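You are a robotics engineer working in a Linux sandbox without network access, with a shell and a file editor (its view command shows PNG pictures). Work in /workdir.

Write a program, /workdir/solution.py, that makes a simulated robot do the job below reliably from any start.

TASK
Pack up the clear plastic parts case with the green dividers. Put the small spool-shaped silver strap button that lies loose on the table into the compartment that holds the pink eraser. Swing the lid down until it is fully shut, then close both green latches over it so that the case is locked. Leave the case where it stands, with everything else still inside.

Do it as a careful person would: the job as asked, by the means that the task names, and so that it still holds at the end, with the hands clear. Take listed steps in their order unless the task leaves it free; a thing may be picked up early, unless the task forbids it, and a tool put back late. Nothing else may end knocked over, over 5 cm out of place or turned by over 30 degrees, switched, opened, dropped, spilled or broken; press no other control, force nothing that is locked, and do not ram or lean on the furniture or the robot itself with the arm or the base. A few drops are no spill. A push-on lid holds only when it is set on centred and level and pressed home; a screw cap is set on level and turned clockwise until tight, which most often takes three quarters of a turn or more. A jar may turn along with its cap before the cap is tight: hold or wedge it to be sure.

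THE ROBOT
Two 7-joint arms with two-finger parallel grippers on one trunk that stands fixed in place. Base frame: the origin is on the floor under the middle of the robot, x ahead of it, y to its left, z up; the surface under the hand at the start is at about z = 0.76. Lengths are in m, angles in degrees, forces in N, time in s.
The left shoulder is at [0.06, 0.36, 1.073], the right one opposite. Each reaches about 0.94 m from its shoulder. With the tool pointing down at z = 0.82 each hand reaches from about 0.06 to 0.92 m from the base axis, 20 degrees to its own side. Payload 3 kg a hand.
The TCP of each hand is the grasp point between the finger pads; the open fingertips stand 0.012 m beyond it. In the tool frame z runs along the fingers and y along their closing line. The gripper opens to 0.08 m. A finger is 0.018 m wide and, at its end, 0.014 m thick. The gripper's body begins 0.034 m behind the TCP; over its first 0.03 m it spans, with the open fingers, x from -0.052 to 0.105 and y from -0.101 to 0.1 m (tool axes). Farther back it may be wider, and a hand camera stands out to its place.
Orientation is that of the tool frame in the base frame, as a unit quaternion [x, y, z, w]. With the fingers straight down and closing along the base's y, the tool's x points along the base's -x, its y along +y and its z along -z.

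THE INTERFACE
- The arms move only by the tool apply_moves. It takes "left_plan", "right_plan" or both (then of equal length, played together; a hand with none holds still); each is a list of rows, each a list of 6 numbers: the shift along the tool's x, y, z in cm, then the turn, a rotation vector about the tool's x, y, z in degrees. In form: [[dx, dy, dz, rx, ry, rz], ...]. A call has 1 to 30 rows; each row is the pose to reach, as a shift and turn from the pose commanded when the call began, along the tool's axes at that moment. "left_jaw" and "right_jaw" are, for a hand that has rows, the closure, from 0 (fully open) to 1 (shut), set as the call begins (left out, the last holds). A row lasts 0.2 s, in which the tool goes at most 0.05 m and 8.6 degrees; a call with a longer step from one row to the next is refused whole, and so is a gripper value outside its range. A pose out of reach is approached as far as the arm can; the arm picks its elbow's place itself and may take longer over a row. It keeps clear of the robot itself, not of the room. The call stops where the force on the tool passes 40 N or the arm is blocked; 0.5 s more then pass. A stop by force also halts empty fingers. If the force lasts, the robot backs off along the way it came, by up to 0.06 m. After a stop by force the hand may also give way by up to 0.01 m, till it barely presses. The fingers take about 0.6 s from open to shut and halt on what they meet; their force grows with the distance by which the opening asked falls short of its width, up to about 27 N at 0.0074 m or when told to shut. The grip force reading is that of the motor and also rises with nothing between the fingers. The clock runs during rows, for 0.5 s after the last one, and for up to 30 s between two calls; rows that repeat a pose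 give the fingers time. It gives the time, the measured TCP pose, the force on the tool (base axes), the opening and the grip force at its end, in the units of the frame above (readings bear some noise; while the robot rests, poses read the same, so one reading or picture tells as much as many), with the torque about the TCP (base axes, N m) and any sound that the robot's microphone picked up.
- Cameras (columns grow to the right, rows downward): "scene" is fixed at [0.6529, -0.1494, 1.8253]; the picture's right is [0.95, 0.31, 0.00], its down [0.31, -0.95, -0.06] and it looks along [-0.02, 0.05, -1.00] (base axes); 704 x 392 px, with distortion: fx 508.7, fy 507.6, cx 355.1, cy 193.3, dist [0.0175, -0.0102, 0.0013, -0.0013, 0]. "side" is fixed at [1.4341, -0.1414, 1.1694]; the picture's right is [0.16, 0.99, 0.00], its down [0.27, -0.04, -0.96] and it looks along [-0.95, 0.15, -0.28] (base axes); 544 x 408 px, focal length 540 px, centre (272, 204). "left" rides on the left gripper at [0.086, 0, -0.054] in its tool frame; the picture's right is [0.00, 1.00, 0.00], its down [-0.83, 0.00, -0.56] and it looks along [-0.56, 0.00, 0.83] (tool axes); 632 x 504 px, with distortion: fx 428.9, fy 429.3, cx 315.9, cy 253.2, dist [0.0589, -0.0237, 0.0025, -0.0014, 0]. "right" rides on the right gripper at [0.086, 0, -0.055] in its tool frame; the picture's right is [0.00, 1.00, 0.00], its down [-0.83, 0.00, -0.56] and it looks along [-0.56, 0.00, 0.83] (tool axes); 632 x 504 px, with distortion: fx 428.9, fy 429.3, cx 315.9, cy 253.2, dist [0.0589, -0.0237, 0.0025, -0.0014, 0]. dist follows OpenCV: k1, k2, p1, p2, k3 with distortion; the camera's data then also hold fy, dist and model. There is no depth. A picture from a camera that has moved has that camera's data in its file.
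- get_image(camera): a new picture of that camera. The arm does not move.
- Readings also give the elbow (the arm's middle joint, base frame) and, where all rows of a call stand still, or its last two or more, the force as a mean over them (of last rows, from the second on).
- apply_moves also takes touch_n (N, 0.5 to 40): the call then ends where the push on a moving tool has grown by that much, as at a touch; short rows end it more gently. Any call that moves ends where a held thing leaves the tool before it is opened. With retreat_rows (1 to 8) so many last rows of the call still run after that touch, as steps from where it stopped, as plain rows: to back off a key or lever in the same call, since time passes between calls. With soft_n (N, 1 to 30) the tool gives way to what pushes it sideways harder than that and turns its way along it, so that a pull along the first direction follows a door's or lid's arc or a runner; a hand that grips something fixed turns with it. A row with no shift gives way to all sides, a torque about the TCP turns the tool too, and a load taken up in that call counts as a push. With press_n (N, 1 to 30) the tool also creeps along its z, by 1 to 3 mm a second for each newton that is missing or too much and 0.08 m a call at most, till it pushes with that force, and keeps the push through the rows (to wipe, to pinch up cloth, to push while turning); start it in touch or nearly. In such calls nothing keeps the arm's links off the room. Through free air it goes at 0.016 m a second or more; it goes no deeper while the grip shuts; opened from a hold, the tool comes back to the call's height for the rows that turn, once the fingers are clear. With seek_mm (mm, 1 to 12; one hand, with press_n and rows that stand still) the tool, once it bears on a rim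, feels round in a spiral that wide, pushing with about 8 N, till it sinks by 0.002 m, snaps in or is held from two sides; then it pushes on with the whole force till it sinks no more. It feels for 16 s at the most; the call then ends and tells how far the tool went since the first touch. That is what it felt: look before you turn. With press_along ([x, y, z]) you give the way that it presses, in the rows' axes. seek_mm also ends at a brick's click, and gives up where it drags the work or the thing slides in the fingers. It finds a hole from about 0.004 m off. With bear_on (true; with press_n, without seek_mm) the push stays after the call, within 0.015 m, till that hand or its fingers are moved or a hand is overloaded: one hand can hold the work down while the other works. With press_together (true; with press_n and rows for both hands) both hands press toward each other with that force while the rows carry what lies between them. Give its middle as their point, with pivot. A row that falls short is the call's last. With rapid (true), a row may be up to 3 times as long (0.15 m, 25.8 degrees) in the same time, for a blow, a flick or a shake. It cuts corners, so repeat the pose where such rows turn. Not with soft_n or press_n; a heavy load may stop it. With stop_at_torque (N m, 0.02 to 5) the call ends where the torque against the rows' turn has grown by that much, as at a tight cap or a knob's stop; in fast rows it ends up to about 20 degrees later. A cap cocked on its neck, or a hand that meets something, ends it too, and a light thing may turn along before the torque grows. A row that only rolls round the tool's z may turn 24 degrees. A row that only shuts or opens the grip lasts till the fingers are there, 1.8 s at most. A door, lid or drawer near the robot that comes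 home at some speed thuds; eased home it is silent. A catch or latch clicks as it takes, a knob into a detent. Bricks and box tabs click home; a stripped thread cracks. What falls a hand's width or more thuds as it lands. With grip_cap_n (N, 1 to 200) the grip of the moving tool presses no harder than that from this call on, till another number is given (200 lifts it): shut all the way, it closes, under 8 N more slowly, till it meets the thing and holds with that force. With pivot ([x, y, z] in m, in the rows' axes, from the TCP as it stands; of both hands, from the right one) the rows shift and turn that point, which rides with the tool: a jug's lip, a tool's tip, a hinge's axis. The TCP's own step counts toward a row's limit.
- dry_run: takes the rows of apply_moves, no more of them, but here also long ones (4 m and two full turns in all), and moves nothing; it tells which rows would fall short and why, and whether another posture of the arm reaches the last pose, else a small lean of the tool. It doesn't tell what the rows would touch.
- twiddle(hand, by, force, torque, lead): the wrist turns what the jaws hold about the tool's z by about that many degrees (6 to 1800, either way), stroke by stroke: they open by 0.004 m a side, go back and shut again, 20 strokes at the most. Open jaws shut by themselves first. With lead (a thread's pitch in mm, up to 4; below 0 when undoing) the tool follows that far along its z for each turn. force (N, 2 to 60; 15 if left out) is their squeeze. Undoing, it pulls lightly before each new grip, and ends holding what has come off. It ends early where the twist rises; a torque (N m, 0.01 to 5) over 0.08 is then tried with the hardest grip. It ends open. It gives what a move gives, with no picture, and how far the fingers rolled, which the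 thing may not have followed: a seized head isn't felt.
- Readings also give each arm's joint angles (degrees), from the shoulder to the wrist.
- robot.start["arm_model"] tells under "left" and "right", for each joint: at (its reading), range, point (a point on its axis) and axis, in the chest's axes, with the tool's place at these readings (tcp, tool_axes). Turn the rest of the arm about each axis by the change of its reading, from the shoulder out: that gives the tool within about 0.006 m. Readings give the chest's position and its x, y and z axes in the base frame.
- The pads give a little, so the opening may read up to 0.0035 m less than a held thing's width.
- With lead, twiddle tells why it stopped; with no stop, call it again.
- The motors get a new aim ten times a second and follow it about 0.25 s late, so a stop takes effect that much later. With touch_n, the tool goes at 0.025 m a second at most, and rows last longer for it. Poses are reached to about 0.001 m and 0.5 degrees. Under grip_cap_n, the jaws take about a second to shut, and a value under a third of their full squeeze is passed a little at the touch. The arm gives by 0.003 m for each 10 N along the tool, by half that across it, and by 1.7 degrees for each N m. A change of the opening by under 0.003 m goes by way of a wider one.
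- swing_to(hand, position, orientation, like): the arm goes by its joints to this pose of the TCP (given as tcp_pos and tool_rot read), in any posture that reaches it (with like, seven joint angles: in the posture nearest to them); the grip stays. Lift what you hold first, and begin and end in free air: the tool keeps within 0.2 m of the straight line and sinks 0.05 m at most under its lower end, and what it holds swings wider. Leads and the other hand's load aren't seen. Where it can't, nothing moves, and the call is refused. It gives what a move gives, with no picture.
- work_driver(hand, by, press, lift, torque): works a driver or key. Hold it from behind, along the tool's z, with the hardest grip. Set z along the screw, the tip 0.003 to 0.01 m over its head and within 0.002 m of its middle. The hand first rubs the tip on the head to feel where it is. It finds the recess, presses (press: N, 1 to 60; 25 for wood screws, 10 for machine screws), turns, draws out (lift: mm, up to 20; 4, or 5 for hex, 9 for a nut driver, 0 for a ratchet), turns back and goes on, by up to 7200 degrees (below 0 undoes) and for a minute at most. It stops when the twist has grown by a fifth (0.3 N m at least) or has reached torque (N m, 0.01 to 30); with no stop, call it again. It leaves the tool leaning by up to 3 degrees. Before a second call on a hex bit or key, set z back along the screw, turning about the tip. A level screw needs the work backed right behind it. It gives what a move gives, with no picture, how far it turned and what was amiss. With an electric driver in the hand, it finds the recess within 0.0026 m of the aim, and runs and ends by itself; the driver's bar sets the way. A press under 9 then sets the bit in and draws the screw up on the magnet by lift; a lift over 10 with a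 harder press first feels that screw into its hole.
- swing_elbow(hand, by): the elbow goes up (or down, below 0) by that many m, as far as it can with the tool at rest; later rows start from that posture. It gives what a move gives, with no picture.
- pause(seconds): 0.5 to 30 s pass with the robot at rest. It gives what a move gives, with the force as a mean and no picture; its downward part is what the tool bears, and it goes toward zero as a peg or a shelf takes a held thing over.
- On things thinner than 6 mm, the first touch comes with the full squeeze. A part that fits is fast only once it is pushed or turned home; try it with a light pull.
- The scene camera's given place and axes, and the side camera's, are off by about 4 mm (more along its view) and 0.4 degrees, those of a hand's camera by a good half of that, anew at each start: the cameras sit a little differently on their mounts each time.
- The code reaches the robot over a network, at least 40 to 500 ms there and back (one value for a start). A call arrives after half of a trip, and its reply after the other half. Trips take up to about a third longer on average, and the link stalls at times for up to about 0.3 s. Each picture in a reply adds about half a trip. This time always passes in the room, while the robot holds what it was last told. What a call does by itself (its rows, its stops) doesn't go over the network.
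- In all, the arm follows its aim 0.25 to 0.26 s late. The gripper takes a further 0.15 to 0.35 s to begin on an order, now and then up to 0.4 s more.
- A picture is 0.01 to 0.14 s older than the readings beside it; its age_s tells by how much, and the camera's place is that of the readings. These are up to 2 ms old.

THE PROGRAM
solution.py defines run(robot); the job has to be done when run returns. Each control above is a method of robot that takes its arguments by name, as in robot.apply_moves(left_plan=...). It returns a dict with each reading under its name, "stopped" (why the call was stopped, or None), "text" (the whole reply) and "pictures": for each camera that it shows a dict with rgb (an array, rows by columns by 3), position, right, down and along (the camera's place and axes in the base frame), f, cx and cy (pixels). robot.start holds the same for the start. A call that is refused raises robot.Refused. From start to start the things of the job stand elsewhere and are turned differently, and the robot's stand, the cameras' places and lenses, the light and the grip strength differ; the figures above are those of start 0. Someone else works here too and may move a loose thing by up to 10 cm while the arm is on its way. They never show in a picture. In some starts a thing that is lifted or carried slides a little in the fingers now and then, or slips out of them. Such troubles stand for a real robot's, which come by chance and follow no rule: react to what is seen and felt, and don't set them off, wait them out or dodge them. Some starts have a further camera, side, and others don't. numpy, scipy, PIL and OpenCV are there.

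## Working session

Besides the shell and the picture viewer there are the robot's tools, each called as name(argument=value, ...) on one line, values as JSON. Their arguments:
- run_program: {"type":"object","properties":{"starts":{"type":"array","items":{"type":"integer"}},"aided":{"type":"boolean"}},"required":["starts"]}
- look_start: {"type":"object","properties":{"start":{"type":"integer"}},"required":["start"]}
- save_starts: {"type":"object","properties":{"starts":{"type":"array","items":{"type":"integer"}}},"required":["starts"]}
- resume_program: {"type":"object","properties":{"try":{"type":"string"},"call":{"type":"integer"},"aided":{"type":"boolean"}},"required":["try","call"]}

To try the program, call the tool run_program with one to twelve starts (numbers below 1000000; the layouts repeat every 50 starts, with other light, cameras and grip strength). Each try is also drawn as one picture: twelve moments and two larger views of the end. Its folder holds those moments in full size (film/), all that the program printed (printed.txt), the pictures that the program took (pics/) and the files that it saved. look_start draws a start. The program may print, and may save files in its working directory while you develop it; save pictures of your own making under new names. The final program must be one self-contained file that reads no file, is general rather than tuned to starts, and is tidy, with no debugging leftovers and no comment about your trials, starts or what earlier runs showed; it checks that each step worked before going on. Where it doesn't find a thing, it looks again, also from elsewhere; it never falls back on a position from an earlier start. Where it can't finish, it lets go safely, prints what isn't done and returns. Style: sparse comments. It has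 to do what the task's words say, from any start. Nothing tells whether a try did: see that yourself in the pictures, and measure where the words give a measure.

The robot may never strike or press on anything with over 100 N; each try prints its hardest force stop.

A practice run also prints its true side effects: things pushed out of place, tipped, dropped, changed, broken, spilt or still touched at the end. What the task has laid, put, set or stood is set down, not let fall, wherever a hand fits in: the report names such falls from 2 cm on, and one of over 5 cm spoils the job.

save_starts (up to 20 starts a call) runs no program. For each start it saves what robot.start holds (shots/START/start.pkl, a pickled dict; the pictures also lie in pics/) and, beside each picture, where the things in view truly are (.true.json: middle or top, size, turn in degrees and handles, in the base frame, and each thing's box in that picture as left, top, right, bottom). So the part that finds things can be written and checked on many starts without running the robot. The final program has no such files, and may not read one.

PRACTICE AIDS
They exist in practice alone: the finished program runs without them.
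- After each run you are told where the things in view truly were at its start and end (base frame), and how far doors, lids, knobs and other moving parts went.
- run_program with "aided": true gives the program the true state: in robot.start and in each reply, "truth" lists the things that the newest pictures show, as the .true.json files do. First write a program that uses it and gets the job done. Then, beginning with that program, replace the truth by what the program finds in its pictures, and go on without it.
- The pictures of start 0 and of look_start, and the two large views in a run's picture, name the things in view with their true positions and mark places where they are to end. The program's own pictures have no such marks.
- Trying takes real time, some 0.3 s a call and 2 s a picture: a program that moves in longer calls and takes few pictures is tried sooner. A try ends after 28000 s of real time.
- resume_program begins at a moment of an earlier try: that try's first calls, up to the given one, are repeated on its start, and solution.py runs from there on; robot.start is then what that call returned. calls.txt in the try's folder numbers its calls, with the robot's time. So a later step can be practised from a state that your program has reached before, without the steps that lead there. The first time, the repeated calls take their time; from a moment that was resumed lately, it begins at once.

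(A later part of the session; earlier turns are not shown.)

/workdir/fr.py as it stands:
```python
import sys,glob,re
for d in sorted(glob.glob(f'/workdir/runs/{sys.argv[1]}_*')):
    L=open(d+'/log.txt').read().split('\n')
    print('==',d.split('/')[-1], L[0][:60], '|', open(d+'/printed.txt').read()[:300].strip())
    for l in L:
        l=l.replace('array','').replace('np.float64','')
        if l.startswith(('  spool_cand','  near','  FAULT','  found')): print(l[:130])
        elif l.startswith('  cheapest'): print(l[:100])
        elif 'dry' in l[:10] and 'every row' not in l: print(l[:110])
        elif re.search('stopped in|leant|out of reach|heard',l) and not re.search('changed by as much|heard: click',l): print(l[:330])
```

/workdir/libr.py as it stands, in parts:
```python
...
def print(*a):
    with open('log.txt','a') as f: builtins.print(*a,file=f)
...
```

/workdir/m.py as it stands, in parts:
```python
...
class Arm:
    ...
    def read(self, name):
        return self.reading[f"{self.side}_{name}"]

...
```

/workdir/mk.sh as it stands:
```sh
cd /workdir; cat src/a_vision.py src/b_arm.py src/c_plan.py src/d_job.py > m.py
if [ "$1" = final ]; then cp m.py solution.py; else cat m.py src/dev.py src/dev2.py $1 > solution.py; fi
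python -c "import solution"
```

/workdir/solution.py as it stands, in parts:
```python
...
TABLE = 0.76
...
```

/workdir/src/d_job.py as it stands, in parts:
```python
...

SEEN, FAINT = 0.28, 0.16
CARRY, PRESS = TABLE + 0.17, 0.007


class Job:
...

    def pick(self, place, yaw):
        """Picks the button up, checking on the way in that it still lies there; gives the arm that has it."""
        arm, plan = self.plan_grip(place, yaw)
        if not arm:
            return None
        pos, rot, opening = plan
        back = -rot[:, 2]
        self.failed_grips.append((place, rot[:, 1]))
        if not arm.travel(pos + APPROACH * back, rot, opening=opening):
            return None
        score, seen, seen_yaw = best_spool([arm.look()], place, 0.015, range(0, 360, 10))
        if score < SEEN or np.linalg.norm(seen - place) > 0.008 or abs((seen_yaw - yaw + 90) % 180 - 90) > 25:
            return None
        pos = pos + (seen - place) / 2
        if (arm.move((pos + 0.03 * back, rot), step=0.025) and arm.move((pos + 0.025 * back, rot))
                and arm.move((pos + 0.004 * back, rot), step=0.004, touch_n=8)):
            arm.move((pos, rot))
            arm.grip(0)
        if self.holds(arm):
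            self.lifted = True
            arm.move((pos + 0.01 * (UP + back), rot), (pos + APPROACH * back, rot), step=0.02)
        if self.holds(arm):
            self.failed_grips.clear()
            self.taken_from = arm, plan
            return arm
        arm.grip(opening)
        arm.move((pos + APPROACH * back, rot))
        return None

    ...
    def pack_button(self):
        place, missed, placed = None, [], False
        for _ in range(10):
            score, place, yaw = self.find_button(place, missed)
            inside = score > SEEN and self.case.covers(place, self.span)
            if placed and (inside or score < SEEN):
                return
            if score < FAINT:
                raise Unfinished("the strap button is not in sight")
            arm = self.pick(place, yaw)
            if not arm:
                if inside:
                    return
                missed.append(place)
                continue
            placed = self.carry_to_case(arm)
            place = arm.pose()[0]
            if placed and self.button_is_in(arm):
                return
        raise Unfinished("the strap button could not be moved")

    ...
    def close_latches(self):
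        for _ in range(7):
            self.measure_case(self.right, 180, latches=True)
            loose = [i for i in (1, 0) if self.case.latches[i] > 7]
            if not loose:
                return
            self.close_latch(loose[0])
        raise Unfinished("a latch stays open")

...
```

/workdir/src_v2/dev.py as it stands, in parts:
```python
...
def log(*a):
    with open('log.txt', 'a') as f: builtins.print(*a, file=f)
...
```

run_program(starts=[401,414,427], aided=true)

```text
start 401: the program ran to its end; ended at 288 s after 137 calls; force stops 0; side effects: none; picture: runs/027_start401/film.png
truly, at the start (base frame, m): strap button middle [0.84, 0.221, 0.768], turned -89.0 degrees; parts case middle [0.71, -0.216, 0.777], turned 176.0 degrees; parts case lid middle [0.705, -0.299, 0.857], turned to 100.0 degrees (shut 0.0, open 115.0); green latch middle [0.794, -0.131, 0.776], turned to 80.0 degrees (shut 0.0, open 80.0); green latch middle [0.631, -0.121, 0.776], turned to 80.0 degrees (shut 0.0, open 80.0); tuner power key middle [0.479, -0.349, 0.843], slid to -0.0 (shut 0.0, open 0.002); spare neck tuning key middle [0.569, 0.341, 0.843], turned to 0.0 degrees (shut 0.0, open 360.0); clip-on tuner middle [0.482, -0.365, 0.825], turned 176.0 degrees; spare neck tuning key middle [0.534, 0.328, 0.837], turned to 0.0 degrees (shut 0.0, open 360.0); spray cap middle [0.576, -0.051, 0.876], turned 180.0 degrees; spray button middle [0.576, -0.051, 0.877], slid to -0.0 (shut 0.0, open 0.004); spare neck tuning key middle [0.499, 0.315, 0.831], turned to 0.0 degrees (shut 0.0, open 360.0); high e string tuning key middle [0.595, -0.321, 0.828], turned to -0.0 degrees (shut 0.0, open 360.0); b string tuning key middle [0.558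, -0.319, 0.82], turned to -0.0 degrees (shut 0.0, open 360.0); bridge pin middle [0.66, 0.208, 0.765], turned -144.0 degrees; bridge pin middle [0.674, 0.199, 0.765], turned -130.0 degrees
truly, at the end (base frame, m): strap button middle [0.655, -0.212, 0.771], turned -1.0 degrees; parts case middle [0.712, -0.214, 0.777], turned 177.0 degrees; parts case lid middle [0.712, -0.213, 0.801], turned to -0.0 degrees (shut 0.0, open 115.0); green latch middle [0.794, -0.153, 0.793], turned to -0.0 degrees (shut 0.0, open 80.0); green latch middle [0.631, -0.144, 0.793], turned to -0.0 degrees (shut 0.0, open 80.0); tuner power key middle [0.479, -0.349, 0.843], slid to -0.0 (shut 0.0, open 0.002); clip-on tuner middle [0.482, -0.365, 0.825], turned 176.0 degrees; spare neck tuning key middle [0.499, 0.315, 0.831], turned to 0.0 degrees (shut 0.0, open 360.0); spare neck tuning key middle [0.534, 0.328, 0.837], turned to 0.0 degrees (shut 0.0, open 360.0); d string tuning key middle [0.514, -0.427, 0.811], turned to -0.0 degrees (shut 0.0, open 360.0); spare neck tuning key middle [0.569, 0.341, 0.843], turned to 0.0 degrees (shut 0.0, open 360.0); a string tuning key middle [0.551, -0.429, 0.82], turned to -0.0 degrees (shut 0.0, open 360.0); low e string tuning key middle [0.588, -0.432, 0.828], turned to -0.0 degrees (shut 0.0, open 360.0); g string tuning key middle [0.521, -0.316, 0.811], turned to -0.0 degrees (shut 0.0, open 360.0); b string tuning key middle [0.558, -0.319, 0.82], turned to -0.0 degrees (shut 0.0, open 360.0); high e string tuning key middle [0.595, -0.321, 0.828], turned to -0.0 degrees (shut 0.0, open 360.0)
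truly, parts that move: parts case lid turns from 0 (shut) to 115 (open) degrees: 100 at the start, -0 to 100.1 on the way, -0 at the end; green latch turns from 0 (shut) to 80 (open) degrees: 80 at the start, 68.8 to 80 on the way, 68.8 at the end; green latch turns from 0 (shut) to 80 (open) degrees: 80 at the start, 80 to 80 on the way, 80 at the end; tuner power key slides from 0 (shut) to 2 (open) mm: -0 at the start, -0 to -0 on the way, -0 at the end; spare neck tuning key turns from 0 (shut) to 360 (open) degrees: 0 at the start, 0 to 0 on the way, 0 at the end; spare neck tuning key turns from 0 (shut) to 360 (open) degrees: 0 at the start, 0 to 0 on the way, 0 at the end; spray button slides from 0 (shut) to 4 (open) mm: -0 at the start, -0 to -0 on the way, -0 at the end; spare neck tuning key turns from 0 (shut) to 360 (open) degrees: 0 at the start, 0 to 0 on the way, 0 at the end

start 414: the program ran to its end; ended at 301 s after 141 calls; force stops 0; side effects: none; picture: runs/027_start414/film.png
truly, at the start (base frame, m): strap button middle [0.699, 0.223, 0.768], turned 124.0 degrees; parts case middle [0.66, -0.216, 0.777], turned 176.0 degrees; parts case lid middle [0.655, -0.299, 0.857], turned to 100.0 degrees (shut 0.0, open 115.0); green latch middle [0.744, -0.131, 0.776], turned to 80.0 degrees (shut 0.0, open 80.0); green latch middle [0.581, -0.121, 0.776], turned to 80.0 degrees (shut 0.0, open 80.0); tuner power key middle [0.429, -0.349, 0.843], slid to -0.0 (shut 0.0, open 0.002); clip-on tuner middle [0.432, -0.365, 0.825], turned 176.0 degrees; high e string tuning key middle [0.545, -0.321, 0.828], turned to -0.0 degrees (shut 0.0, open 360.0); b string tuning key middle [0.508, -0.319, 0.82], turned to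 -0.0 degrees (shut 0.0, open 360.0); g string tuning key middle [0.471, -0.316, 0.811], turned to -0.0 degrees (shut 0.0, open 360.0); low e string tuning key middle [0.538, -0.432, 0.828], turned to 0.0 degrees (shut 0.0, open 360.0); a string tuning key middle [0.501, -0.429, 0.82], turned to 0.0 degrees (shut 0.0, open 360.0); d string tuning key middle [0.464, -0.427, 0.811], turned to 0.0 degrees (shut 0.0, open 360.0); spray cap middle [0.526, -0.051, 0.876], turned 180.0 degrees; spray button middle [0.526, -0.051, 0.877], slid to -0.0 (shut 0.0, open 0.004); neck rest middle [0.636, -0.383, 0.808], turned 176.0 degrees
truly, at the end (base frame, m): strap button middle [0.605, -0.212, 0.771], turned -58.0 degrees; parts case middle [0.662, -0.215, 0.777], turned 176.0 degrees; parts case lid middle [0.662, -0.214, 0.801], turned to -0.0 degrees (shut 0.0, open 115.0); green latch middle [0.745, -0.156, 0.793], turned to -0.0 degrees (shut 0.0, open 80.0); green latch middle [0.582, -0.144, 0.793], turned to -0.0 degrees (shut 0.0, open 80.0); tuner power key middle [0.429, -0.349, 0.843], slid to -0.0 (shut 0.0, open 0.002); spare neck tuning key middle [0.448, 0.428, 0.837], turned to -0.0 degrees (shut 0.0, open 360.0); spare neck tuning key middle [0.483, 0.441, 0.843], turned to -0.0 degrees (shut 0.0, open 360.0); clip-on tuner middle [0.432, -0.365, 0.825], turned 176.0 degrees; spare neck tuning key middle [0.413, 0.416, 0.831], turned to -0.0 degrees (shut 0.0, open 360.0); spare neck tuning key middle [0.484, 0.328, 0.837], turned to 0.0 degrees (shut 0.0, open 360.0); spare neck tuning key middle [0.519, 0.341, 0.843], turned to 0.0 degrees (shut 0.0, open 360.0); a string tuning key middle [0.501, -0.429, 0.82], turned to -0.0 degrees (shut 0.0, open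 360.0); d string tuning key middle [0.464, -0.427, 0.811], turned to -0.0 degrees (shut 0.0, open 360.0); spare neck tuning key middle [0.449, 0.315, 0.831], turned to 0.0 degrees (shut 0.0, open 360.0); low e string tuning key middle [0.538, -0.432, 0.828], turned to -0.0 degrees (shut 0.0, open 360.0)
truly, parts that move: parts case lid turns from 0 (shut) to 115 (open) degrees: 100 at the start, -0 to 100 on the way, -0 at the end; green latch turns from 0 (shut) to 80 (open) degrees: 80 at the start, -0 to 80 on the way, -0 at the end; green latch turns from 0 (shut) to 80 (open) degrees: 80 at the start, 80 to 80 on the way, 80 at the end; tuner power key slides from 0 (shut) to 2 (open) mm: -0 at the start, -0 to -0 on the way, -0 at the end; high e string tuning key turns from 0 (shut) to 360 (open) degrees: -0 at the start, -0 to -0 on the way, -0 at the end; b string tuning key turns from 0 (shut) to 360 (open) degrees: -0 at the start, -0 to -0 on the way, -0 at the end; g string tuning key turns from 0 (shut) to 360 (open) degrees: -0 at the start, -0 to -0 on the way, -0 at the end; low e string tuning key turns from 0 (shut) to 360 (open) degrees: 0 at the start, 0 to 0 on the way, -0 at the end

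start 427: the program ran to its end; ended at 279 s after 135 calls; force stops 0; side effects: none; picture: runs/027_start427/film.png
truly, at the start (base frame, m): strap button middle [0.552, 0.173, 0.768], turned -23.0 degrees; parts case middle [0.66, -0.266, 0.777], turned 176.0 degrees; parts case lid middle [0.655, -0.349, 0.857], turned to 100.0 degrees (shut 0.0, open 115.0); green latch middle [0.744, -0.181, 0.776], turned to 80.0 degrees (shut 0.0, open 80.0); green latch middle [0.581, -0.171, 0.776], turned to 80.0 degrees (shut 0.0, open 80.0); tuner power key middle [0.429, -0.399, 0.843], slid to -0.0 (shut 0.0, open 0.002); clip-on tuner middle [0.432, -0.415, 0.825], turned 176.0 degrees; g string tuning key middle [0.472, -0.366, 0.811], turned to -0.0 degrees (shut 0.0, open 360.0); b string tuning key middle [0.509, -0.368, 0.82], turned to -0.0 degrees (shut 0.0, open 360.0); high e string tuning key middle [0.545, -0.371, 0.828], turned to -0.0 degrees (shut 0.0, open 360.0); spray cap middle [0.526, -0.1, 0.876], turned -180.0 degrees; spray button middle [0.526, -0.1, 0.877], slid to -0.0 (shut 0.0, open 0.004); d string tuning key middle [0.464, -0.476, 0.811], turned to 0.0 degrees (shut 0.0, open 360.0); a string tuning key middle [0.501, -0.479, 0.82], turned to 0.0 degrees (shut 0.0, open 360.0); low e string tuning key middle [0.538, -0.481, 0.828], turned to 0.0 degrees (shut 0.0, open 360.0); spare neck tuning key middle [0.449, 0.265, 0.831], turned to 0.0 degrees (shut 0.0, open 360.0)
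truly, at the end (base frame, m): strap button middle [0.597, -0.261, 0.771], turned -93.0 degrees; parts case middle [0.664, -0.262, 0.777], turned 177.0 degrees; parts case lid middle [0.664, -0.261, 0.801], turned to -0.0 degrees (shut 0.0, open 115.0); green latch middle [0.746, -0.201, 0.793], turned to -0.0 degrees (shut 0.0, open 80.0); green latch middle [0.583, -0.193, 0.793], turned to -0.0 degrees (shut 0.0, open 80.0); tuner power key middle [0.429, -0.399, 0.843], slid to -0.0 (shut 0.0, open 0.002); clip-on tuner middle [0.432, -0.415, 0.825], turned 176.0 degrees; spare neck tuning key middle [0.483, 0.391, 0.843], turned to -0.0 degrees (shut 0.0, open 360.0); spare neck tuning key middle [0.448, 0.379, 0.837], turned to -0.0 degrees (shut 0.0, open 360.0); spare neck tuning key middle [0.412, 0.366, 0.831], turned to -0.0 degrees (shut 0.0, open 360.0); d string tuning key middle [0.464, -0.476, 0.811], turned to 0.0 degrees (shut 0.0, open 360.0); a string tuning key middle [0.501, -0.479, 0.82], turned to 0.0 degrees (shut 0.0, open 360.0); g string tuning key middle [0.472, -0.366, 0.811], turned to -0.0 degrees (shut 0.0, open 360.0); b string tuning key middle [0.509, -0.368, 0.82], turned to -0.0 degrees (shut 0.0, open 360.0); low e string tuning key middle [0.538, -0.481, 0.828], turned to 0.0 degrees (shut 0.0, open 360.0); high e string tuning key middle [0.545, -0.371, 0.828], turned to -0.0 degrees (shut 0.0, open 360.0)
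truly, parts that move: parts case lid turns from 0 (shut) to 115 (open) degrees: 100 at the start, -0 to 100 on the way, -0 at the end; green latch turns from 0 (shut) to 80 (open) degrees: 80 at the start, 79.7 to 80 on the way, 80 at the end; green latch turns from 0 (shut) to 80 (open) degrees: 80 at the start, 80 to 80 on the way, 80 at the end; tuner power key slides from 0 (shut) to 2 (open) mm: -0 at the start, -0 to -0 on the way, -0 at the end; g string tuning key turns from 0 (shut) to 360 (open) degrees: -0 at the start, -0 to -0 on the way, -0 at the end; b string tuning key turns from 0 (shut) to 360 (open) degrees: -0 at the start, -0 to -0 on the way, -0 at the end; high e string tuning key turns from 0 (shut) to 360 (open) degrees: -0 at the start, -0 to -0 on the way, -0 at the end; spray button slides from 0 (shut) to 4 (open) mm: -0 at the start, -0 to -0 on the way, -0 at the end
```

```bash
cd /workdir && python fr.py 027
```

```text
== 027_start401 truth [(0.84, 0.221, 0.768, -89.0), (0.71, -0.216, 176.0), 1 | 
  spool_candidates 17.6s [(0.48, ([0.8393, 0.2218]), 270), (0.48, ([0.8393, 0.2218]), 270), (0.22, ([0.8393, 0.2108]), 270), (0.16
  FAULT stale button [0.8393 0.2218 0.7675] -> [0.8271 0.1818 0.7675]
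  found 0.48 [0.8271 0.1818 0.7675] 270
  cheapest 0.3s (135, (([0.8271, 0.1818, 0.773 ]), ([ 0.,  0., -1.]), ([-0., -1.,  0.]), (0.03)))
  near 0.13 [0.8369 0.1958 0.7675] 270
  spool_candidates 12.1s [(0.47, ([0.8393, 0.2218]), 270), (0.47, ([0.8393, 0.2218]), 270), (0.23, ([0.8393, 0.2108]), 85), (0.17,
  found 0.47 [0.8393 0.2218 0.7675] 270
  cheapest 0.7s (82, (([0.8389, 0.2225, 0.7761]), ([ 0.0523,  0.2076, -0.9768]), ([-0.    , -0.9781,
  near 0.33 [0.8372 0.2204 0.7675] 270
#56 l t=114.6 n=6 p=[0.7227, -0.0362, 0.9295] z=[0.05 0.21] q7=118.7 F=[0.7, 0.3, -0.3] op=0.0399 g=0.1 heard: thud [(0.697, -0.095, 0.767, -94.0), (0.71, -0.216, 176.0), 100.0, 80.0, 80.0]
  FAULT drop at [ 0.7241 -0.0365  0.93  ]
  spool_candidates 13.1s [(0.48, ([ 0.6955, -0.0941]), 260), (0.48, ([ 0.6955, -0.0941]), 260), (0.31, ([ 0.6969, -0.0845]), 85), 
  found 0.48 [ 0.6955 -0.0941  0.7675] 260
  cheapest 0.7s (277, (([ 0.6955, -0.0941,  0.773 ]), ([ 0.,  0., -1.]), ([ 0.9848, -0.1736,  0.    
  near 0.44 [ 0.6955 -0.0983  0.7675] 260
  FAULT stale case [-0.0376  0.0065  0.    ]
  cheapest 8.8s (465, (([ 0.608 , -0.1937,  0.7777]), ([-0.0416, -0.0766, -0.9962]), ([ 0.4754,  0.8
  cheapest 5.8s (227, (([ 0.6519, -0.2122,  0.7808]), ([ 0.0753, -0.1785, -0.9811]), ([ 0.0662,  0.9
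  near 0.48 [ 0.6546 -0.2155  0.7715] 0
== 027_start414 truth [(0.699, 0.223, 0.768, 124.0), (0.66, -0.216, 176.0),  | 
  spool_candidates 18.6s [(0.48, ([0.6997, 0.2225]), 120), (0.41, ([0.699 , 0.2218]), 115), (0.17, ([ 0.8692, -0.0285]), 15), (0.1
  FAULT stale button [0.6997 0.2225 0.7675] -> [0.7007 0.1863 0.7675]
  found 0.48 [0.7007 0.1863 0.7675] 120
  cheapest 1.4s (643, (([0.7007, 0.1863, 0.773 ]), ([ 0.,  0., -1.]), ([-0.1736,  0.9848,  0.    ]),
  near 0.08 [0.7119 0.1786 0.7675] 270
  spool_candidates 12.2s [(0.48, ([0.6997, 0.2225]), 120), (0.48, ([0.6997, 0.2225]), 120), (0.21, ([0.9147, 0.2108]), 15), (0.2, 
  found 0.48 [0.6997 0.2225 0.7675] 120
  cheapest 1.1s (366, (([0.6997, 0.2225, 0.773 ]), ([ 0.,  0., -1.]), ([ 0.1736, -0.9848,  0.    ]),
  near 0.46 [0.6983 0.2239 0.7675] 130
#58 l t=124.1 n=6 p=[0.6316, -0.0571, 0.929] z=[ 0. -0.] q7=-203.2 F=[0.0, -0.2, 0.2] op=0.0399 g=0.0 heard: thud [(0.633, -0.057, 0.767, 101.0), (0.66, -0.216, 176.0), 100.0, 80.0, 80.0]
  FAULT drop at [ 0.6324 -0.0564  0.93  ]
  spool_candidates 12.1s [(0.48, ([ 0.6336, -0.0572]), 100), (0.47, ([ 0.6327, -0.0572]), 105), (0.47, ([ 0.6327, -0.0572]), 105),
  found 0.48 [ 0.6336 -0.0572  0.7675] 100
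  cheapest 1.5s (481, (([ 0.6329, -0.058 ,  0.7746]), ([-0.1336, -0.1593, -0.9781]), ([-0.6287, -0.7
  near 0.51 [ 0.6329 -0.0565  0.7675] 100
  FAULT stale case [0.0389 0.0265 0.    ]
  cheapest 7.9s (548, (([ 0.6411, -0.1868,  0.7797]), ([ 0.0829, -0.0268, -0.9962]), ([0.308 , 0.951
  cheapest 7.5s (530, (([ 0.6026, -0.2133,  0.7797]), ([ 0.0827, -0.0276, -0.9962]), ([0.3161, 0.948
  near 0.47 [ 0.603  -0.2137  0.7715] 300
== 027_start427 truth [(0.552, 0.173, 0.768, -23.0), (0.66, -0.266, 176.0),  | 
  spool_candidates 17.5s [(0.42, ([0.5505, 0.1723]), 340), (0.42, ([0.5505, 0.1723]), 340), (0.15, ([0.3705, 0.1249]), 175), (0.14
  FAULT stale button [0.5505 0.1723 0.7675] -> [0.4783 0.1367 0.7675]
  found 0.42 [0.4783 0.1367 0.7675] 340
  cheapest 1.1s (415, (([0.4783, 0.1367, 0.773 ]), ([ 0.,  0., -1.]), ([0.5  , 0.866, 0.   ]), (0.04
  near 0.14 [0.4685 0.1248 0.7675] 240
  spool_candidates 11.9s [(0.42, ([0.5512, 0.1723]), 340), (0.42, ([0.5512, 0.1723]), 340), (0.17, ([0.7562, 0.046 ]), 10), (0.17,
  found 0.42 [0.5512 0.1723 0.7675] 340
  cheapest 0.8s (230, (([0.5515, 0.1718, 0.7753]), ([ 0.116 ,  0.0135, -0.9932]), ([-0.9345,  0.3401
  near 0.42 [0.5505 0.173  0.7675] 340
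#56 l t=115.7 n=6 p=[0.5383, 0.1688, 0.9301] z=[0.12 0.01] q7=7.9 F=[0.1, -0.1, -1.3] op=0.04 g=0.0 heard: thud [(0.54, 0.169, 0.767, -20.0), (0.66, -0.266, 176.0), 100.0, 80.0, 80.0]
  FAULT drop at [0.5382 0.1686 0.93  ]
  spool_candidates 12.2s [(0.45, ([0.5386, 0.1674]), 335), (0.45, ([0.5386, 0.1674]), 335), (0.17, ([0.7555, 0.046 ]), 0), (0.17, 
  found 0.45 [0.5386 0.1674 0.7675] 335
  cheapest 1.6s (277, (([0.5385, 0.167 , 0.7746]), ([ 0.0135,  0.0506, -0.9986]), ([-0.9659,  0.2588
  near 0.47 [0.5386 0.1681 0.7675] 340
  FAULT stale case [-0.0073  0.0268  0.    ]
  cheapest 7.3s (499, (([ 0.594 , -0.232 ,  0.7792]), ([ 0.0864, -0.0114, -0.9962]), ([0.1309, 0.991
  cheapest 5.4s (302, (([ 0.5932, -0.2636,  0.7789]), ([-0.0172, -0.2582, -0.9659]), ([ 0.0641,  0.9
  near 0.46 [ 0.5933 -0.263   0.7715] 270
```

```bash
cd /workdir && python - <<'E'
import re
for run in ('025_start216','025_start249'):
    L=open(f'runs/{run}/log.txt').read().split('\n')
    idx=[i for i,l in enumerate(L) if 'fit_case' in l]
    i0=idx[-3]
    print(run)
    for l in L[i0:idx[-1]+1]:
        l=re.sub(r' z=\[.*?\] q7=\S+','',l); l=re.sub(r'\[\(0\.\d+, -0\.\d+, 0\.77\d, \S+\), ','[',l); l=re.sub(r'stopped in.*changed by as much','TOUCH',l)
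        print(l[:170].replace('array','').replace('np.float64',''))
E
```

```text
025_start216
  fit_case 0.4s (([ 0.6591, -0.2154]), (-3.65), ([77.7, 80. ]), 0.91, ([0., 0., 0.]))
#63 r t=144.8 n=9 p=[0.7342, -0.1435, 0.8483] F=[0.1, 0.5, 0.2] op=0.077 g=0.1 [(0.659, -0.216, 176.0), -0.0, 80.0, 80.0]
#64 r t=147.7 n=11 p=[0.7376, -0.1431, 0.8025] F=[-0.4, 0.5, 0.2] op=0.077 g=0.1 [(0.659, -0.216, 176.0), -0.0, 80.0, 80.0]
#65 r t=149.0 n=3 p=[0.7369, -0.1451, 0.8012] F=[0.1, 1.6, -0.3] op=0.077 g=0.1 [(0.659, -0.216, 176.0), -0.0, 80.0, 80.0]
#66 r t=151.0 n=6 p=[0.7378, -0.1445, 0.7962] F=[-3.6, -2.2, 11.2] op=0.0784 g=3.2 [(0.66, -0.216, 176.0), -0.0, 80.0, 80.0]
#67 r t=152.1 n=2 p=[0.7381, -0.1458, 0.7976] F=[0.2, 0.3, 10.4] op=0.0728 g=2.8 [(0.66, -0.215, 176.0), -0.0, 78.3, 80.0]
#68 r t=153.8 n=2 p=[0.7383, -0.1485, 0.8017] F=[0.6, -1.6, 10.4] op=0.0685 g=2.1 [(0.661, -0.213, 177.0), -0.0, 58.6, 80.0]
#69 r t=155.0 n=2 p=[0.738, -0.1492, 0.8045] F=[0.7, 1.8, 9.0] op=0.0631 g=0.8 [(0.662, -0.213, 177.0), -0.0, 50.7, 80.0]
#70 r t=156.6 n=2 p=[0.7381, -0.1541, 0.8067] F=[0.8, -2.2, 9.6] op=0.0583 g=2.5 [(0.662, -0.211, 177.0), -0.0, 31.3, 80.0]
#71 r t=158.4 n=2 p=[0.7384, -0.1568, 0.8088] F=[-0.7, -2.5, 11.2] op=0.0531 g=2.6 [(0.663, -0.21, 177.0), -0.0, 20.7, 80.0]
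#72 r t=159.5 n=2 p=[0.7382, -0.1574, 0.8104] F=[2.6, 0.3, 10.6] op=0.0477 g=1.1 [(0.664, -0.208, 178.0), -0.0, 12.7, 80.0]
#73 r t=161.1 n=2 p=[0.7381, -0.16, 0.8115] F=[1.0, -0.9, 9.4] op=0.0425 g=1.2 heard: click [(0.664, -0.208, 178.0), -0.0, -0.0, 80.0]
#74 r t=162.2 n=2 p=[0.7378, -0.1584, 0.811] F=[1.2, -3.2, 11.7] op=0.0475 g=3.2 [(0.663, -0.209, 177.0), -0.0, -0.0, 80.0]
#75 r t=164.1 n=6 p=[0.7341, -0.1578, 0.883] F=[-0.1, 0.7, 0.7] op=0.0464 g=0.0 [(0.663, -0.209, 177.0), -0.0, -0.0, 80.0]
#76 r t=166.6 n=9 p=[0.5905, -0.1773, 1.0271] F=[0.4, -1.0, 0.1] op=0.0464 g=0.0 [(0.663, -0.209, 177.0), -0.0, -0.0, 80.0]
#77 pic p19 right [(0.663, -0.209, 177.0), -0.0, -0.0, 80.0]
  fit_case 0.5s (([ 0.6627, -0.2084]), (-2.54), ([77.4,  0. ]), 0.92, ([0., 0., 0.]))
#78 r t=172.7 n=22 p=[0.5887, -0.1396, 0.9518] F=[0.0, -1.5, 0.5] op=0.0773 g=0.0 [(0.663, -0.209, 177.0), -0.0, -0.0, 80.0]
#79 r t=175.4 n=10 p=[0.5868, -0.127, 0.8486] F=[0.2, 0.0, 1.0] op=0.0773 g=0.1 [(0.663, -0.209, 177.0), -0.0, -0.0, 80.0]
#80 r t=178.3 n=11 p=[0.5891, -0.1305, 0.8051] F=[0.5, 0.0, 0.0] op=0.0773 g=0.0 [(0.663, -0.209, 177.0), -0.0, -0.0, 80.0]
#81 r t=179.6 n=3 p=[0.5873, -0.1293, 0.8004] F=[-0.2, -0.2, -0.6] op=0.0773 g=0.1 [(0.663, -0.209, 177.0), -0.0, -0.0, 80.0]
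#82 r t=181.5 n=6 p=[0.5865, -0.1283, 0.7963] F=[-5.7, -1.8, 15.1] op=0.0782 g=1.6 [(0.663, -0.209, 177.0), -0.0, -0.0, 80.0]
#83 r t=183.1 n=2 p=[0.5864, -0.1309, 0.7975] F=[0.2, 1.3, 13.6] op=0.0727 g=2.4 [(0.663, -0.209, 177.0), -0.0, -0.0, 79.9]
#84 r t=184.7 n=2 p=[0.5866, -0.1324, 0.8012] F=[-2.7, -0.3, 11.9] op=0.0685 g=2.5 [(0.664, -0.209, 177.0), -0.0, -0.0, 67.0]
#85 r t=185.8 n=2 p=[0.5863, -0.1349, 0.8041] F=[-0.8, 0.5, 12.7] op=0.0633 g=2.1 [(0.664, -0.209, 177.0), -0.0, -0.0, 56.9]
#86 r t=187.7 n=2 p=[0.5855, -0.139, 0.8055] F=[-2.9, -7.4, 19.6] op=0.0669 g=5.9 [(0.663, -0.213, 178.0), -0.0, -0.0, 46.3]
#87 r t=188.8 n=2 p=[0.5859, -0.1406, 0.8085] F=[-0.3, -1.4, 13.8] op=0.0534 g=2.7 [(0.664, -0.208, 178.0), -0.0, -0.0, 34.3]
#88 r t=190.6 n=2 p=[0.5856, -0.1421, 0.8085] F=[-1.7, 1.3, 9.3] op=0.0626 g=0.8 [(0.664, -0.213, 179.0), -0.0, -0.0, 23.3]
#89 r t=191.7 n=2 p=[0.5866, -0.1456, 0.8111] F=[1.4, -0.9, 13.2] op=0.0424 g=1.2 [(0.665, -0.207, 179.0), -0.0, -0.0, 17.0]
#90 r t=193.3 n=2 p=[0.5864, -0.1485, 0.8118] F=[-0.1, 0.0, 15.2] op=0.0363 g=1.4 heard: click [(0.665, -0.207, 179.0), -0.0, -0.0, -0.0]
#91 r t=194.9 n=2 p=[0.5867, -0.1461, 0.8113] F=[-1.6, -2.3, 14.8] op=0.0415 g=1.8 [(0.665, -0.207, 179.0), -0.0, -0.0, -0.0]
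#92 r t=196.9 n=6 p=[0.5843, -0.1473, 0.8836] F=[-0.1, 0.4, 0.4] op=0.0406 g=0.0 [(0.665, -0.207, 179.0), -0.0, -0.0, -0.0]
#93 r t=202.0 n=22 p=[0.5908, -0.1633, 1.0197] F=[-0.4, 0.6, -0.1] op=0.0406 g=0.0 [(0.665, -0.207, 179.0), -0.0, -0.0, -0.0]
#94 r t=204.5 n=9 p=[0.5946, -0.1702, 1.0292] F=[-0.4, -0.8, -0.3] op=0.0406 g=0.0 [(0.665, -0.207, 179.0), -0.0, -0.0, -0.0]
#95 pic p20 right [(0.665, -0.207, 179.0), -0.0, -0.0, -0.0]
  fit_case 0.5s (([ 0.6648, -0.2071]), (-1.34), ([0. , 0.2]), 0.92, ([0., 0., 0.]))
025_start249
  fit_case 0.5s (([ 0.6105, -0.2657]), (-3.44), ([79.4, 79.9]), 0.88, ([0., 0., 0.]))
#63 r t=144.9 n=9 p=[0.6869, -0.1943, 0.8472] F=[0.0, 0.5, 0.9] op=0.0771 g=0.0 [(0.61, -0.266, 176.0), -0.0, 80.0, 80.0]
#64 r t=147.8 n=11 p=[0.6888, -0.1922, 0.8051] F=[-0.8, -0.3, 0.9] op=0.0771 g=0.2 [(0.61, -0.266, 176.0), -0.0, 80.0, 80.0]
#65 r t=149.2 n=3 p=[0.6875, -0.1955, 0.8014] F=[0.1, -0.3, 0.7] op=0.0771 g=0.1 [(0.61, -0.266, 176.0), -0.0, 80.0, 80.0]
#66 r t=151.1 n=6 p=[0.688, -0.1948, 0.7962] F=[-4.6, -2.9, 13.2] op=0.0779 g=3.7 [(0.611, -0.265, 176.0), -0.0, 80.0, 80.0]
#67 r t=152.2 n=2 p=[0.6892, -0.1957, 0.7976] F=[-2.2, 0.5, 11.1] op=0.0713 g=2.4 [(0.612, -0.264, 177.0), -0.0, 72.8, 80.0]
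#68 r t=154.0 n=2 p=[0.6896, -0.1994, 0.8013] F=[-0.6, -4.0, 13.5] op=0.0683 g=3.8 [(0.613, -0.263, 176.0), -0.0, 55.8, 80.0]
#69 r t=155.7 n=2 p=[0.6889, -0.2001, 0.802] F=[-1.6, 0.4, 9.1] op=0.077 g=0.8 [(0.611, -0.266, 175.0), -0.0, 42.8, 80.0]
#70 r t=156.8 n=2 p=[0.6898, -0.2032, 0.8067] F=[3.4, -0.2, 11.3] op=0.0574 g=2.0 [(0.613, -0.261, 176.0), -0.0, 36.5, 80.0]
#71 r t=157.9 n=2 p=[0.6894, -0.2044, 0.8091] F=[2.6, 2.0, 10.6] op=0.0524 g=0.0 [(0.613, -0.261, 176.0), -0.0, 30.0, 80.0]
#72 r t=159.6 n=2 p=[0.6894, -0.2065, 0.8102] F=[0.6, 0.6, 13.1] op=0.0474 g=0.9 [(0.613, -0.26, 176.0), -0.0, 16.3, 80.0]
#73 r t=160.7 n=2 p=[0.6892, -0.2085, 0.8112] F=[2.5, 2.8, 12.0] op=0.0414 g=0.0 [(0.613, -0.26, 176.0), -0.0, 8.7, 80.0]
#74 r t=161.8 n=2 p=[0.689, -0.2111, 0.812] F=[1.4, 2.5, 11.7] op=0.0364 g=0.0 heard: click [(0.613, -0.26, 176.0), -0.0, -0.0, 80.0]
#75 r t=163.4 n=2 p=[0.6889, -0.2104, 0.8114] F=[0.4, 0.1, 12.6] op=0.0416 g=1.7 [(0.613, -0.261, 176.0), -0.0, -0.0, 80.0]
#76 r t=165.3 n=6 p=[0.6861, -0.2113, 0.8814] F=[0.1, 0.3, 1.0] op=0.0415 g=0.1 [(0.613, -0.261, 176.0), -0.0, -0.0, 80.0]
#77 r t=167.9 n=9 p=[0.5396, -0.2261, 1.0304] F=[-0.1, -0.7, 0.2] op=0.0415 g=0.0 [(0.613, -0.261, 176.0), -0.0, -0.0, 80.0]
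#78 pic p19 right [(0.613, -0.261, 176.0), -0.0, -0.0, 80.0]
  fit_case 0.5s (([ 0.6126, -0.2613]), (-3.95), ([79.6,  0. ]), 0.85, ([0., 0., 0.]))
#79 r t=173.8 n=22 p=[0.5402, -0.1917, 0.9514] F=[-0.3, -0.1, 0.2] op=0.0772 g=0.0 [(0.613, -0.261, 176.0), -0.0, -0.0, 80.0]
#80 r t=176.5 n=10 p=[0.5401, -0.1813, 0.8474] F=[-0.1, 0.9, -0.3] op=0.0772 g=0.1 [(0.613, -0.261, 176.0), -0.0, -0.0, 80.0]
#81 r t=179.4 n=11 p=[0.5388, -0.1792, 0.8048] F=[-0.7, -0.3, 0.1] op=0.0772 g=0.0 [(0.613, -0.261, 176.0), -0.0, -0.0, 80.0]
#82 r t=180.8 n=3 p=[0.5392, -0.18, 0.801] F=[0.9, -0.1, -0.1] op=0.0772 g=0.0 [(0.613, -0.261, 176.0), -0.0, -0.0, 80.0]
#83 r t=182.7 n=6 p=[0.5396, -0.1795, 0.7965] F=[-4.3, -1.6, 16.2] op=0.0779 g=2.7 [(0.613, -0.261, 176.0), -0.0, -0.0, 80.0]
#84 r t=184.3 n=2 p=[0.5394, -0.1826, 0.7972] F=[-0.6, -0.4, 14.2] op=0.0721 g=3.5 [(0.613, -0.261, 176.0), -0.0, -0.0, 76.4]
#85 r t=185.9 n=2 p=[0.5403, -0.1854, 0.8008] F=[0.2, -4.0, 15.6] op=0.0681 g=4.5 [(0.614, -0.26, 176.0), -0.0, -0.0, 56.0]
#86 r t=187.5 n=2 p=[0.5401, -0.1872, 0.8038] F=[-0.9, -2.9, 16.6] op=0.0629 g=4.1 [(0.614, -0.26, 176.0), -0.0, -0.0, 43.9]
#87 r t=189.1 n=2 p=[0.5398, -0.1889, 0.8062] F=[1.1, -2.4, 16.1] op=0.0585 g=3.7 [(0.614, -0.259, 176.0), -0.0, -0.0, 36.7]
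#88 r t=190.8 n=2 p=[0.5397, -0.1915, 0.8083] F=[0.3, -1.1, 14.5] op=0.0531 g=2.3 [(0.614, -0.259, 176.0), -0.0, -0.0, 13.7]
#89 r t=192.6 n=2 p=[0.5402, -0.1954, 0.81] F=[0.3, -2.2, 12.8] op=0.0474 g=3.5 [(0.615, -0.259, 176.0), -0.0, -0.0, 13.7]
#90 r t=194.3 n=2 p=[0.5398, -0.1987, 0.8108] F=[0.6, -5.3, 9.2] op=0.0425 g=1.1 [(0.615, -0.259, 177.0), -0.0, 0.0, 10.2]
#91 r t=195.4 n=2 p=[0.5398, -0.1993, 0.8119] F=[2.1, 0.8, 13.0] op=0.0362 g=3.6 heard: click [(0.616, -0.257, 177.0), -0.0, -0.0, -0.0]
#92 r t=197.1 n=2 p=[0.5394, -0.1978, 0.8112] F=[2.0, -2.8, 15.0] op=0.0419 g=2.9 [(0.615, -0.257, 177.0), -0.0, -0.0, -0.0]
#93 r t=198.9 n=6 p=[0.537, -0.1977, 0.8821] F=[0.3, 0.3, -0.2] op=0.041 g=0.1 [(0.615, -0.257, 177.0), -0.0, -0.0, -0.0]
#94 r t=204.1 n=22 p=[0.5431, -0.2155, 1.0194] F=[-0.2, -0.3, -0.1] op=0.041 g=0.1 [(0.615, -0.257, 177.0), -0.0, -0.0, -0.0]
#95 r t=206.6 n=9 p=[0.545, -0.2223, 1.0303] F=[0.4, 0.0, 1.0] op=0.041 g=0.1 [(0.615, -0.257, 177.0), -0.0, -0.0, -0.0]
#96 pic p20 right [(0.615, -0.257, 177.0), -0.0, -0.0, -0.0]
  fit_case 0.5s (([ 0.6149, -0.2571]), (-3.09), ([0., 0.]), 0.85, ([0., 0., 0.]))
```

```bash
cd /workdir && python - <<'E'
import re,glob
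shut=[];opn=[];mid=[];shares=[]
for d in sorted(glob.glob('runs/02[0-7]_*')):
    try: L=open(d+'/log.txt').read().split('\n')
    except: continue
    for a,b in zip(L,L[1:]):
        if ' pic ' in a and 'fit_case' in b:
            m=re.search(r'\), (-?[\d.]+), (-?[\d.]+), (-?[\d.]+)\]$',a)
            if not m or abs(float(m[1]))>3: continue
            b=b.replace('array','').replace('np.float64','')
            r=re.search(r'\), \(\[\s*([\d.]+)\s*,\s*([\d.]+)\s*\]\), ([\d.]+)',b)
            if not r: continue
            shares.append(float(r[3]))
            for t,e in zip(sorted(map(float,m.group(2,3))),sorted(map(float,r.group(1,2)))):
                (shut if t<1 else opn if t>78 else mid).append((t,e))
print(len(shut),'shut read max',sorted(e for t,e in shut)[-8:]);print(len(opn),'open read min',sorted(e for t,e in opn)[:5]);print('mid',mid); print('share min',sorted(shares)[:6])
E
python - <<'E'
import re,glob
n=0;c=0
for d in sorted(glob.glob('/workdir/runs/02[4-7]_*')):
    t=open(d+'/log.txt').read(); print(d[-12:],'clicks',t.count('click'),'thuds',t.count('thud'),'fits',t.count('fit_case'),end=' | ')
E
```

```text
64 shut read max [0.1, 0.1, 0.1, 0.1, 0.2, 0.2, 0.3, 0.5]
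63 open read min [75.9, 77.2, 77.3, 77.4, 77.6]
mid [(10.0, 9.4)]
share min [0.85, 0.85, 0.86, 0.88, 0.88, 0.9]
024_start208 clicks 2 thuds 0 fits 8 | 025_start216 clicks 2 thuds 1 fits 8 | 025_start219 clicks 2 thuds 0 fits 8 | 025_start220 clicks 2 thuds 0 fits 8 | 025_start221 clicks 2 thuds 1 fits 8 | 025_start230 clicks 2 thuds 1 fits 8 | 025_start233 clicks 2 thuds 0 fits 8 | 025_start236 clicks 2 thuds 1 fits 8 | 025_start242 clicks 2 thuds 0 fits 8 | 025_start245 clicks 2 thuds 0 fits 8 | 025_start249 clicks 2 thuds 1 fits 8 | 026_start310 clicks 2 thuds 1 fits 8 | 026_start323 clicks 2 thuds 0 fits 8 | 026_start334 clicks 2 thuds 1 fits 8 | 026_start347 clicks 2 thuds 1 fits 8 | 027_start401 clicks 2 thuds 2 fits 12 | 027_start414 clicks 2 thuds 2 fits 12 | 027_start427 clicks 2 thuds 2 fits 10 | 
```

```bash
cd /workdir && python - <<'E'
import re
for run in ('025_start216','025_start219','025_start221','027_start401'):
    L=open(f'runs/{run}/log.txt').read().split('\n')
    idx=[i for i,l in enumerate(L) if 'fit_case' in l]
    print(run)
    for l in L[idx[-4]+1:idx[-3]-2]:
        l=re.sub(r' z=\[.*?\] q7=\S+','',l); l=re.sub(r'\[\(0\.\d+, -0\.\d+, 0\.77\d, \S+\), ','[',l); l=re.sub(r'stopped in.*changed by as much','TOUCH',l)
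        print(l[:230].replace('array','').replace('np.float64',''))
E
```

```text
025_start216
#56 r t=128.9 n=8 p=[0.6515, -0.3432, 0.9545] F=[0.2, 0.5, -0.1] op=0.0001 g=17.1 [(0.659, -0.216, 176.0), 100.0, 80.0, 80.0]
#57 r t=130.6 n=5 p=[0.6517, -0.343, 0.9023] F=[0.2, -0.7, 0.0] op=0.0001 g=17.5 [(0.659, -0.216, 176.0), 100.0, 80.0, 80.0]
#58 r t=135.1 n=19 p=[0.6605, -0.1905, 0.8325] F=[-0.1, -0.4, 0.5] op=0.0001 g=17.2 [(0.659, -0.216, 176.0), 9.0, 80.0, 80.0]
#59 r t=137.9 n=14 p=[0.6608, -0.1896, 0.8157] F=[0.2, 0.7, 0.9] op=0.0001 g=17.5 heard: thud TOUCH as was asked; the commanded pose now lies on the row's line, as far along as  [(0.659, -0.216, 176.0), -0.0, 80.0, 80.0]
#60 r t=139.2 n=3 p=[0.6607, -0.1883, 0.8321] F=[-0.4, 0.5, 0.3] op=0.0001 g=17.4 [(0.659, -0.216, 176.0), -0.0, 80.0, 80.0]
025_start219
#56 r t=130.9 n=8 p=[0.6462, -0.3436, 0.9519] F=[0.4, 1.0, -0.6] op=0.0 g=20.0 [(0.657, -0.216, 176.0), 100.1, 80.0, 80.0]
#57 r t=132.7 n=5 p=[0.6505, -0.3426, 0.9026] F=[-0.9, 0.1, -0.1] op=0.0 g=20.5 [(0.657, -0.216, 176.0), 100.1, 80.0, 80.0]
#58 r t=137.2 n=19 p=[0.6603, -0.1904, 0.8351] F=[0.4, 0.7, 0.2] op=0.0 g=20.2 [(0.657, -0.216, 176.0), 10.5, 80.0, 80.0]
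#59 r t=140.4 n=16 p=[0.6586, -0.1867, 0.8161] F=[0.6, 0.6, 1.4] op=0.0 g=20.4 TOUCH as was asked; the commanded pose now lies on the row's line, as far along as  [(0.657, -0.216, 176.0), -0.0, 80.0, 80.0]
#60 r t=141.8 n=3 p=[0.6584, -0.1859, 0.8302] F=[0.6, 0.6, 0.3] op=0.0 g=20.0 [(0.657, -0.216, 176.0), -0.0, 80.0, 80.0]
025_start221
#56 r t=127.4 n=8 p=[0.6494, -0.3432, 0.9518] F=[0.3, 0.4, -0.1] op=0.0 g=21.2 [(0.659, -0.216, 176.0), 100.1, 80.0, 80.0]
#57 r t=129.1 n=5 p=[0.6524, -0.3436, 0.9044] F=[0.1, -0.1, 1.0] op=0.0 g=20.6 [(0.659, -0.216, 176.0), 100.1, 80.0, 80.0]
#58 r t=133.6 n=19 p=[0.6575, -0.1897, 0.8337] F=[-0.5, -0.1, -0.2] op=0.0 g=21.6 [(0.659, -0.216, 176.0), 9.6, 80.0, 80.0]
#59 r t=136.6 n=15 p=[0.6599, -0.1885, 0.8159] F=[0.2, -0.5, 0.3] op=0.0 g=20.3 heard: thud TOUCH as was asked; the commanded pose now lies on the row's line, as far along as  [(0.659, -0.216, 176.0), -0.0, 80.0, 80.0]
#60 r t=137.9 n=3 p=[0.6605, -0.1885, 0.8306] F=[0.2, -0.1, -0.6] op=0.0 g=20.7 [(0.659, -0.216, 176.0), -0.0, 80.0, 80.0]
027_start401
#96 r t=212.6 n=8 p=[0.7002, -0.3418, 0.9528] F=[0.1, 0.2, -0.1] op=0.0001 g=27.5 [(0.709, -0.216, 176.0), 100.1, 80.0, 80.0]
#97 r t=214.2 n=5 p=[0.7018, -0.3438, 0.9032] F=[-0.2, -0.5, -0.7] op=0.0001 g=26.5 [(0.709, -0.216, 176.0), 100.1, 80.0, 80.0]
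#98 r t=218.6 n=19 p=[0.7105, -0.1893, 0.8332] F=[0.0, 1.0, -0.4] op=0.0001 g=27.0 [(0.709, -0.216, 176.0), 8.7, 80.0, 80.0]
#99 r t=221.8 n=15 p=[0.71, -0.1869, 0.8158] F=[1.1, 0.1, 0.0] op=0.0001 g=27.3 heard: thud TOUCH as was asked; the commanded pose now lies on the row's line, as far along as  [(0.709, -0.216, 176.0), -0.0, 80.0, 80.0]
#100 r t=223.1 n=3 p=[0.7105, -0.1876, 0.8312] F=[0.4, -0.1, 0.2] op=0.0001 g=27.0 [(0.709, -0.216, 176.0), -0.0, 80.0, 80.0]
```

```bash
cd /workdir && rm -rf src_v3 && cp -r src src_v3 && python - <<'E'
p='src/d_job.py'; s=open(p).read()
def rep(a,b):
    global s
    assert s.count(a)==1,a
    s=s.replace(a,b)
rep("SEEN, FAINT = 0.28, 0.16\nCARRY, PRESS = TABLE + 0.17, 0.007\n","SEEN, FAINT = 0.28, 0.16\nCARRY, PRESS, LATCHED = TABLE + 0.17, 0.007, 4.0\n")
rep("self.case.latches[i] > 7]","self.case.latches[i] > LATCHED]")
rep("def pick(self, place, yaw):","def pick(self, place, yaw, needed):")
rep("        if score < SEEN or np.linalg.norm(seen - place)","        if score < needed or np.linalg.norm(seen - place)")
rep("arm = self.pick(place, yaw)","arm = self.pick(place, yaw, FAINT if score > SEEN else SEEN)")
open(p,'w').write(s)
E
sh mk.sh final && awk 'length>120{print FILENAME": "FNR": "length}' solution.py; wc solution.py; python - <<'E'
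import ast,re,collections
src=open('/workdir/solution.py').read(); t=ast.parse(src)
names=collections.Counter(re.findall(r'[A-Za-z_]\w*',src))
defs=[n.name for n in ast.walk(t) if isinstance(n,(ast.FunctionDef,ast.ClassDef))]
defs+=[n.id for n in ast.walk(t) if isinstance(n,ast.Name) and isinstance(n.ctx,ast.Store)]
defs+=[n.attr for n in ast.walk(t) if isinstance(n,ast.Attribute) and isinstance(n.ctx,ast.Store)]
print('used once:',sorted({d for d in defs if names[d]<2}))
for f in ast.walk(t):
    if isinstance(f,ast.FunctionDef):
        st={n.id for n in ast.walk(f) if isinstance(n,ast.Name) and isinstance(n.ctx,ast.Store)}|{a.arg for a in f.args.args}
        ld={n.id for n in ast.walk(f) if isinstance(n,ast.Name) and isinstance(n.ctx,ast.Load)}
        u=st-ld-{'_','self'}
        if u: print(f.name,u)
E
grep -n "#" solution.py | grep -v -- "-----"
```

```text
  928  5322 43367 solution.py
used once: []
13:# The case, in its own axes: u along it, v toward the latches, w up from the table.
20:# The button's outline as (place along its axis, radius), in mm.
```

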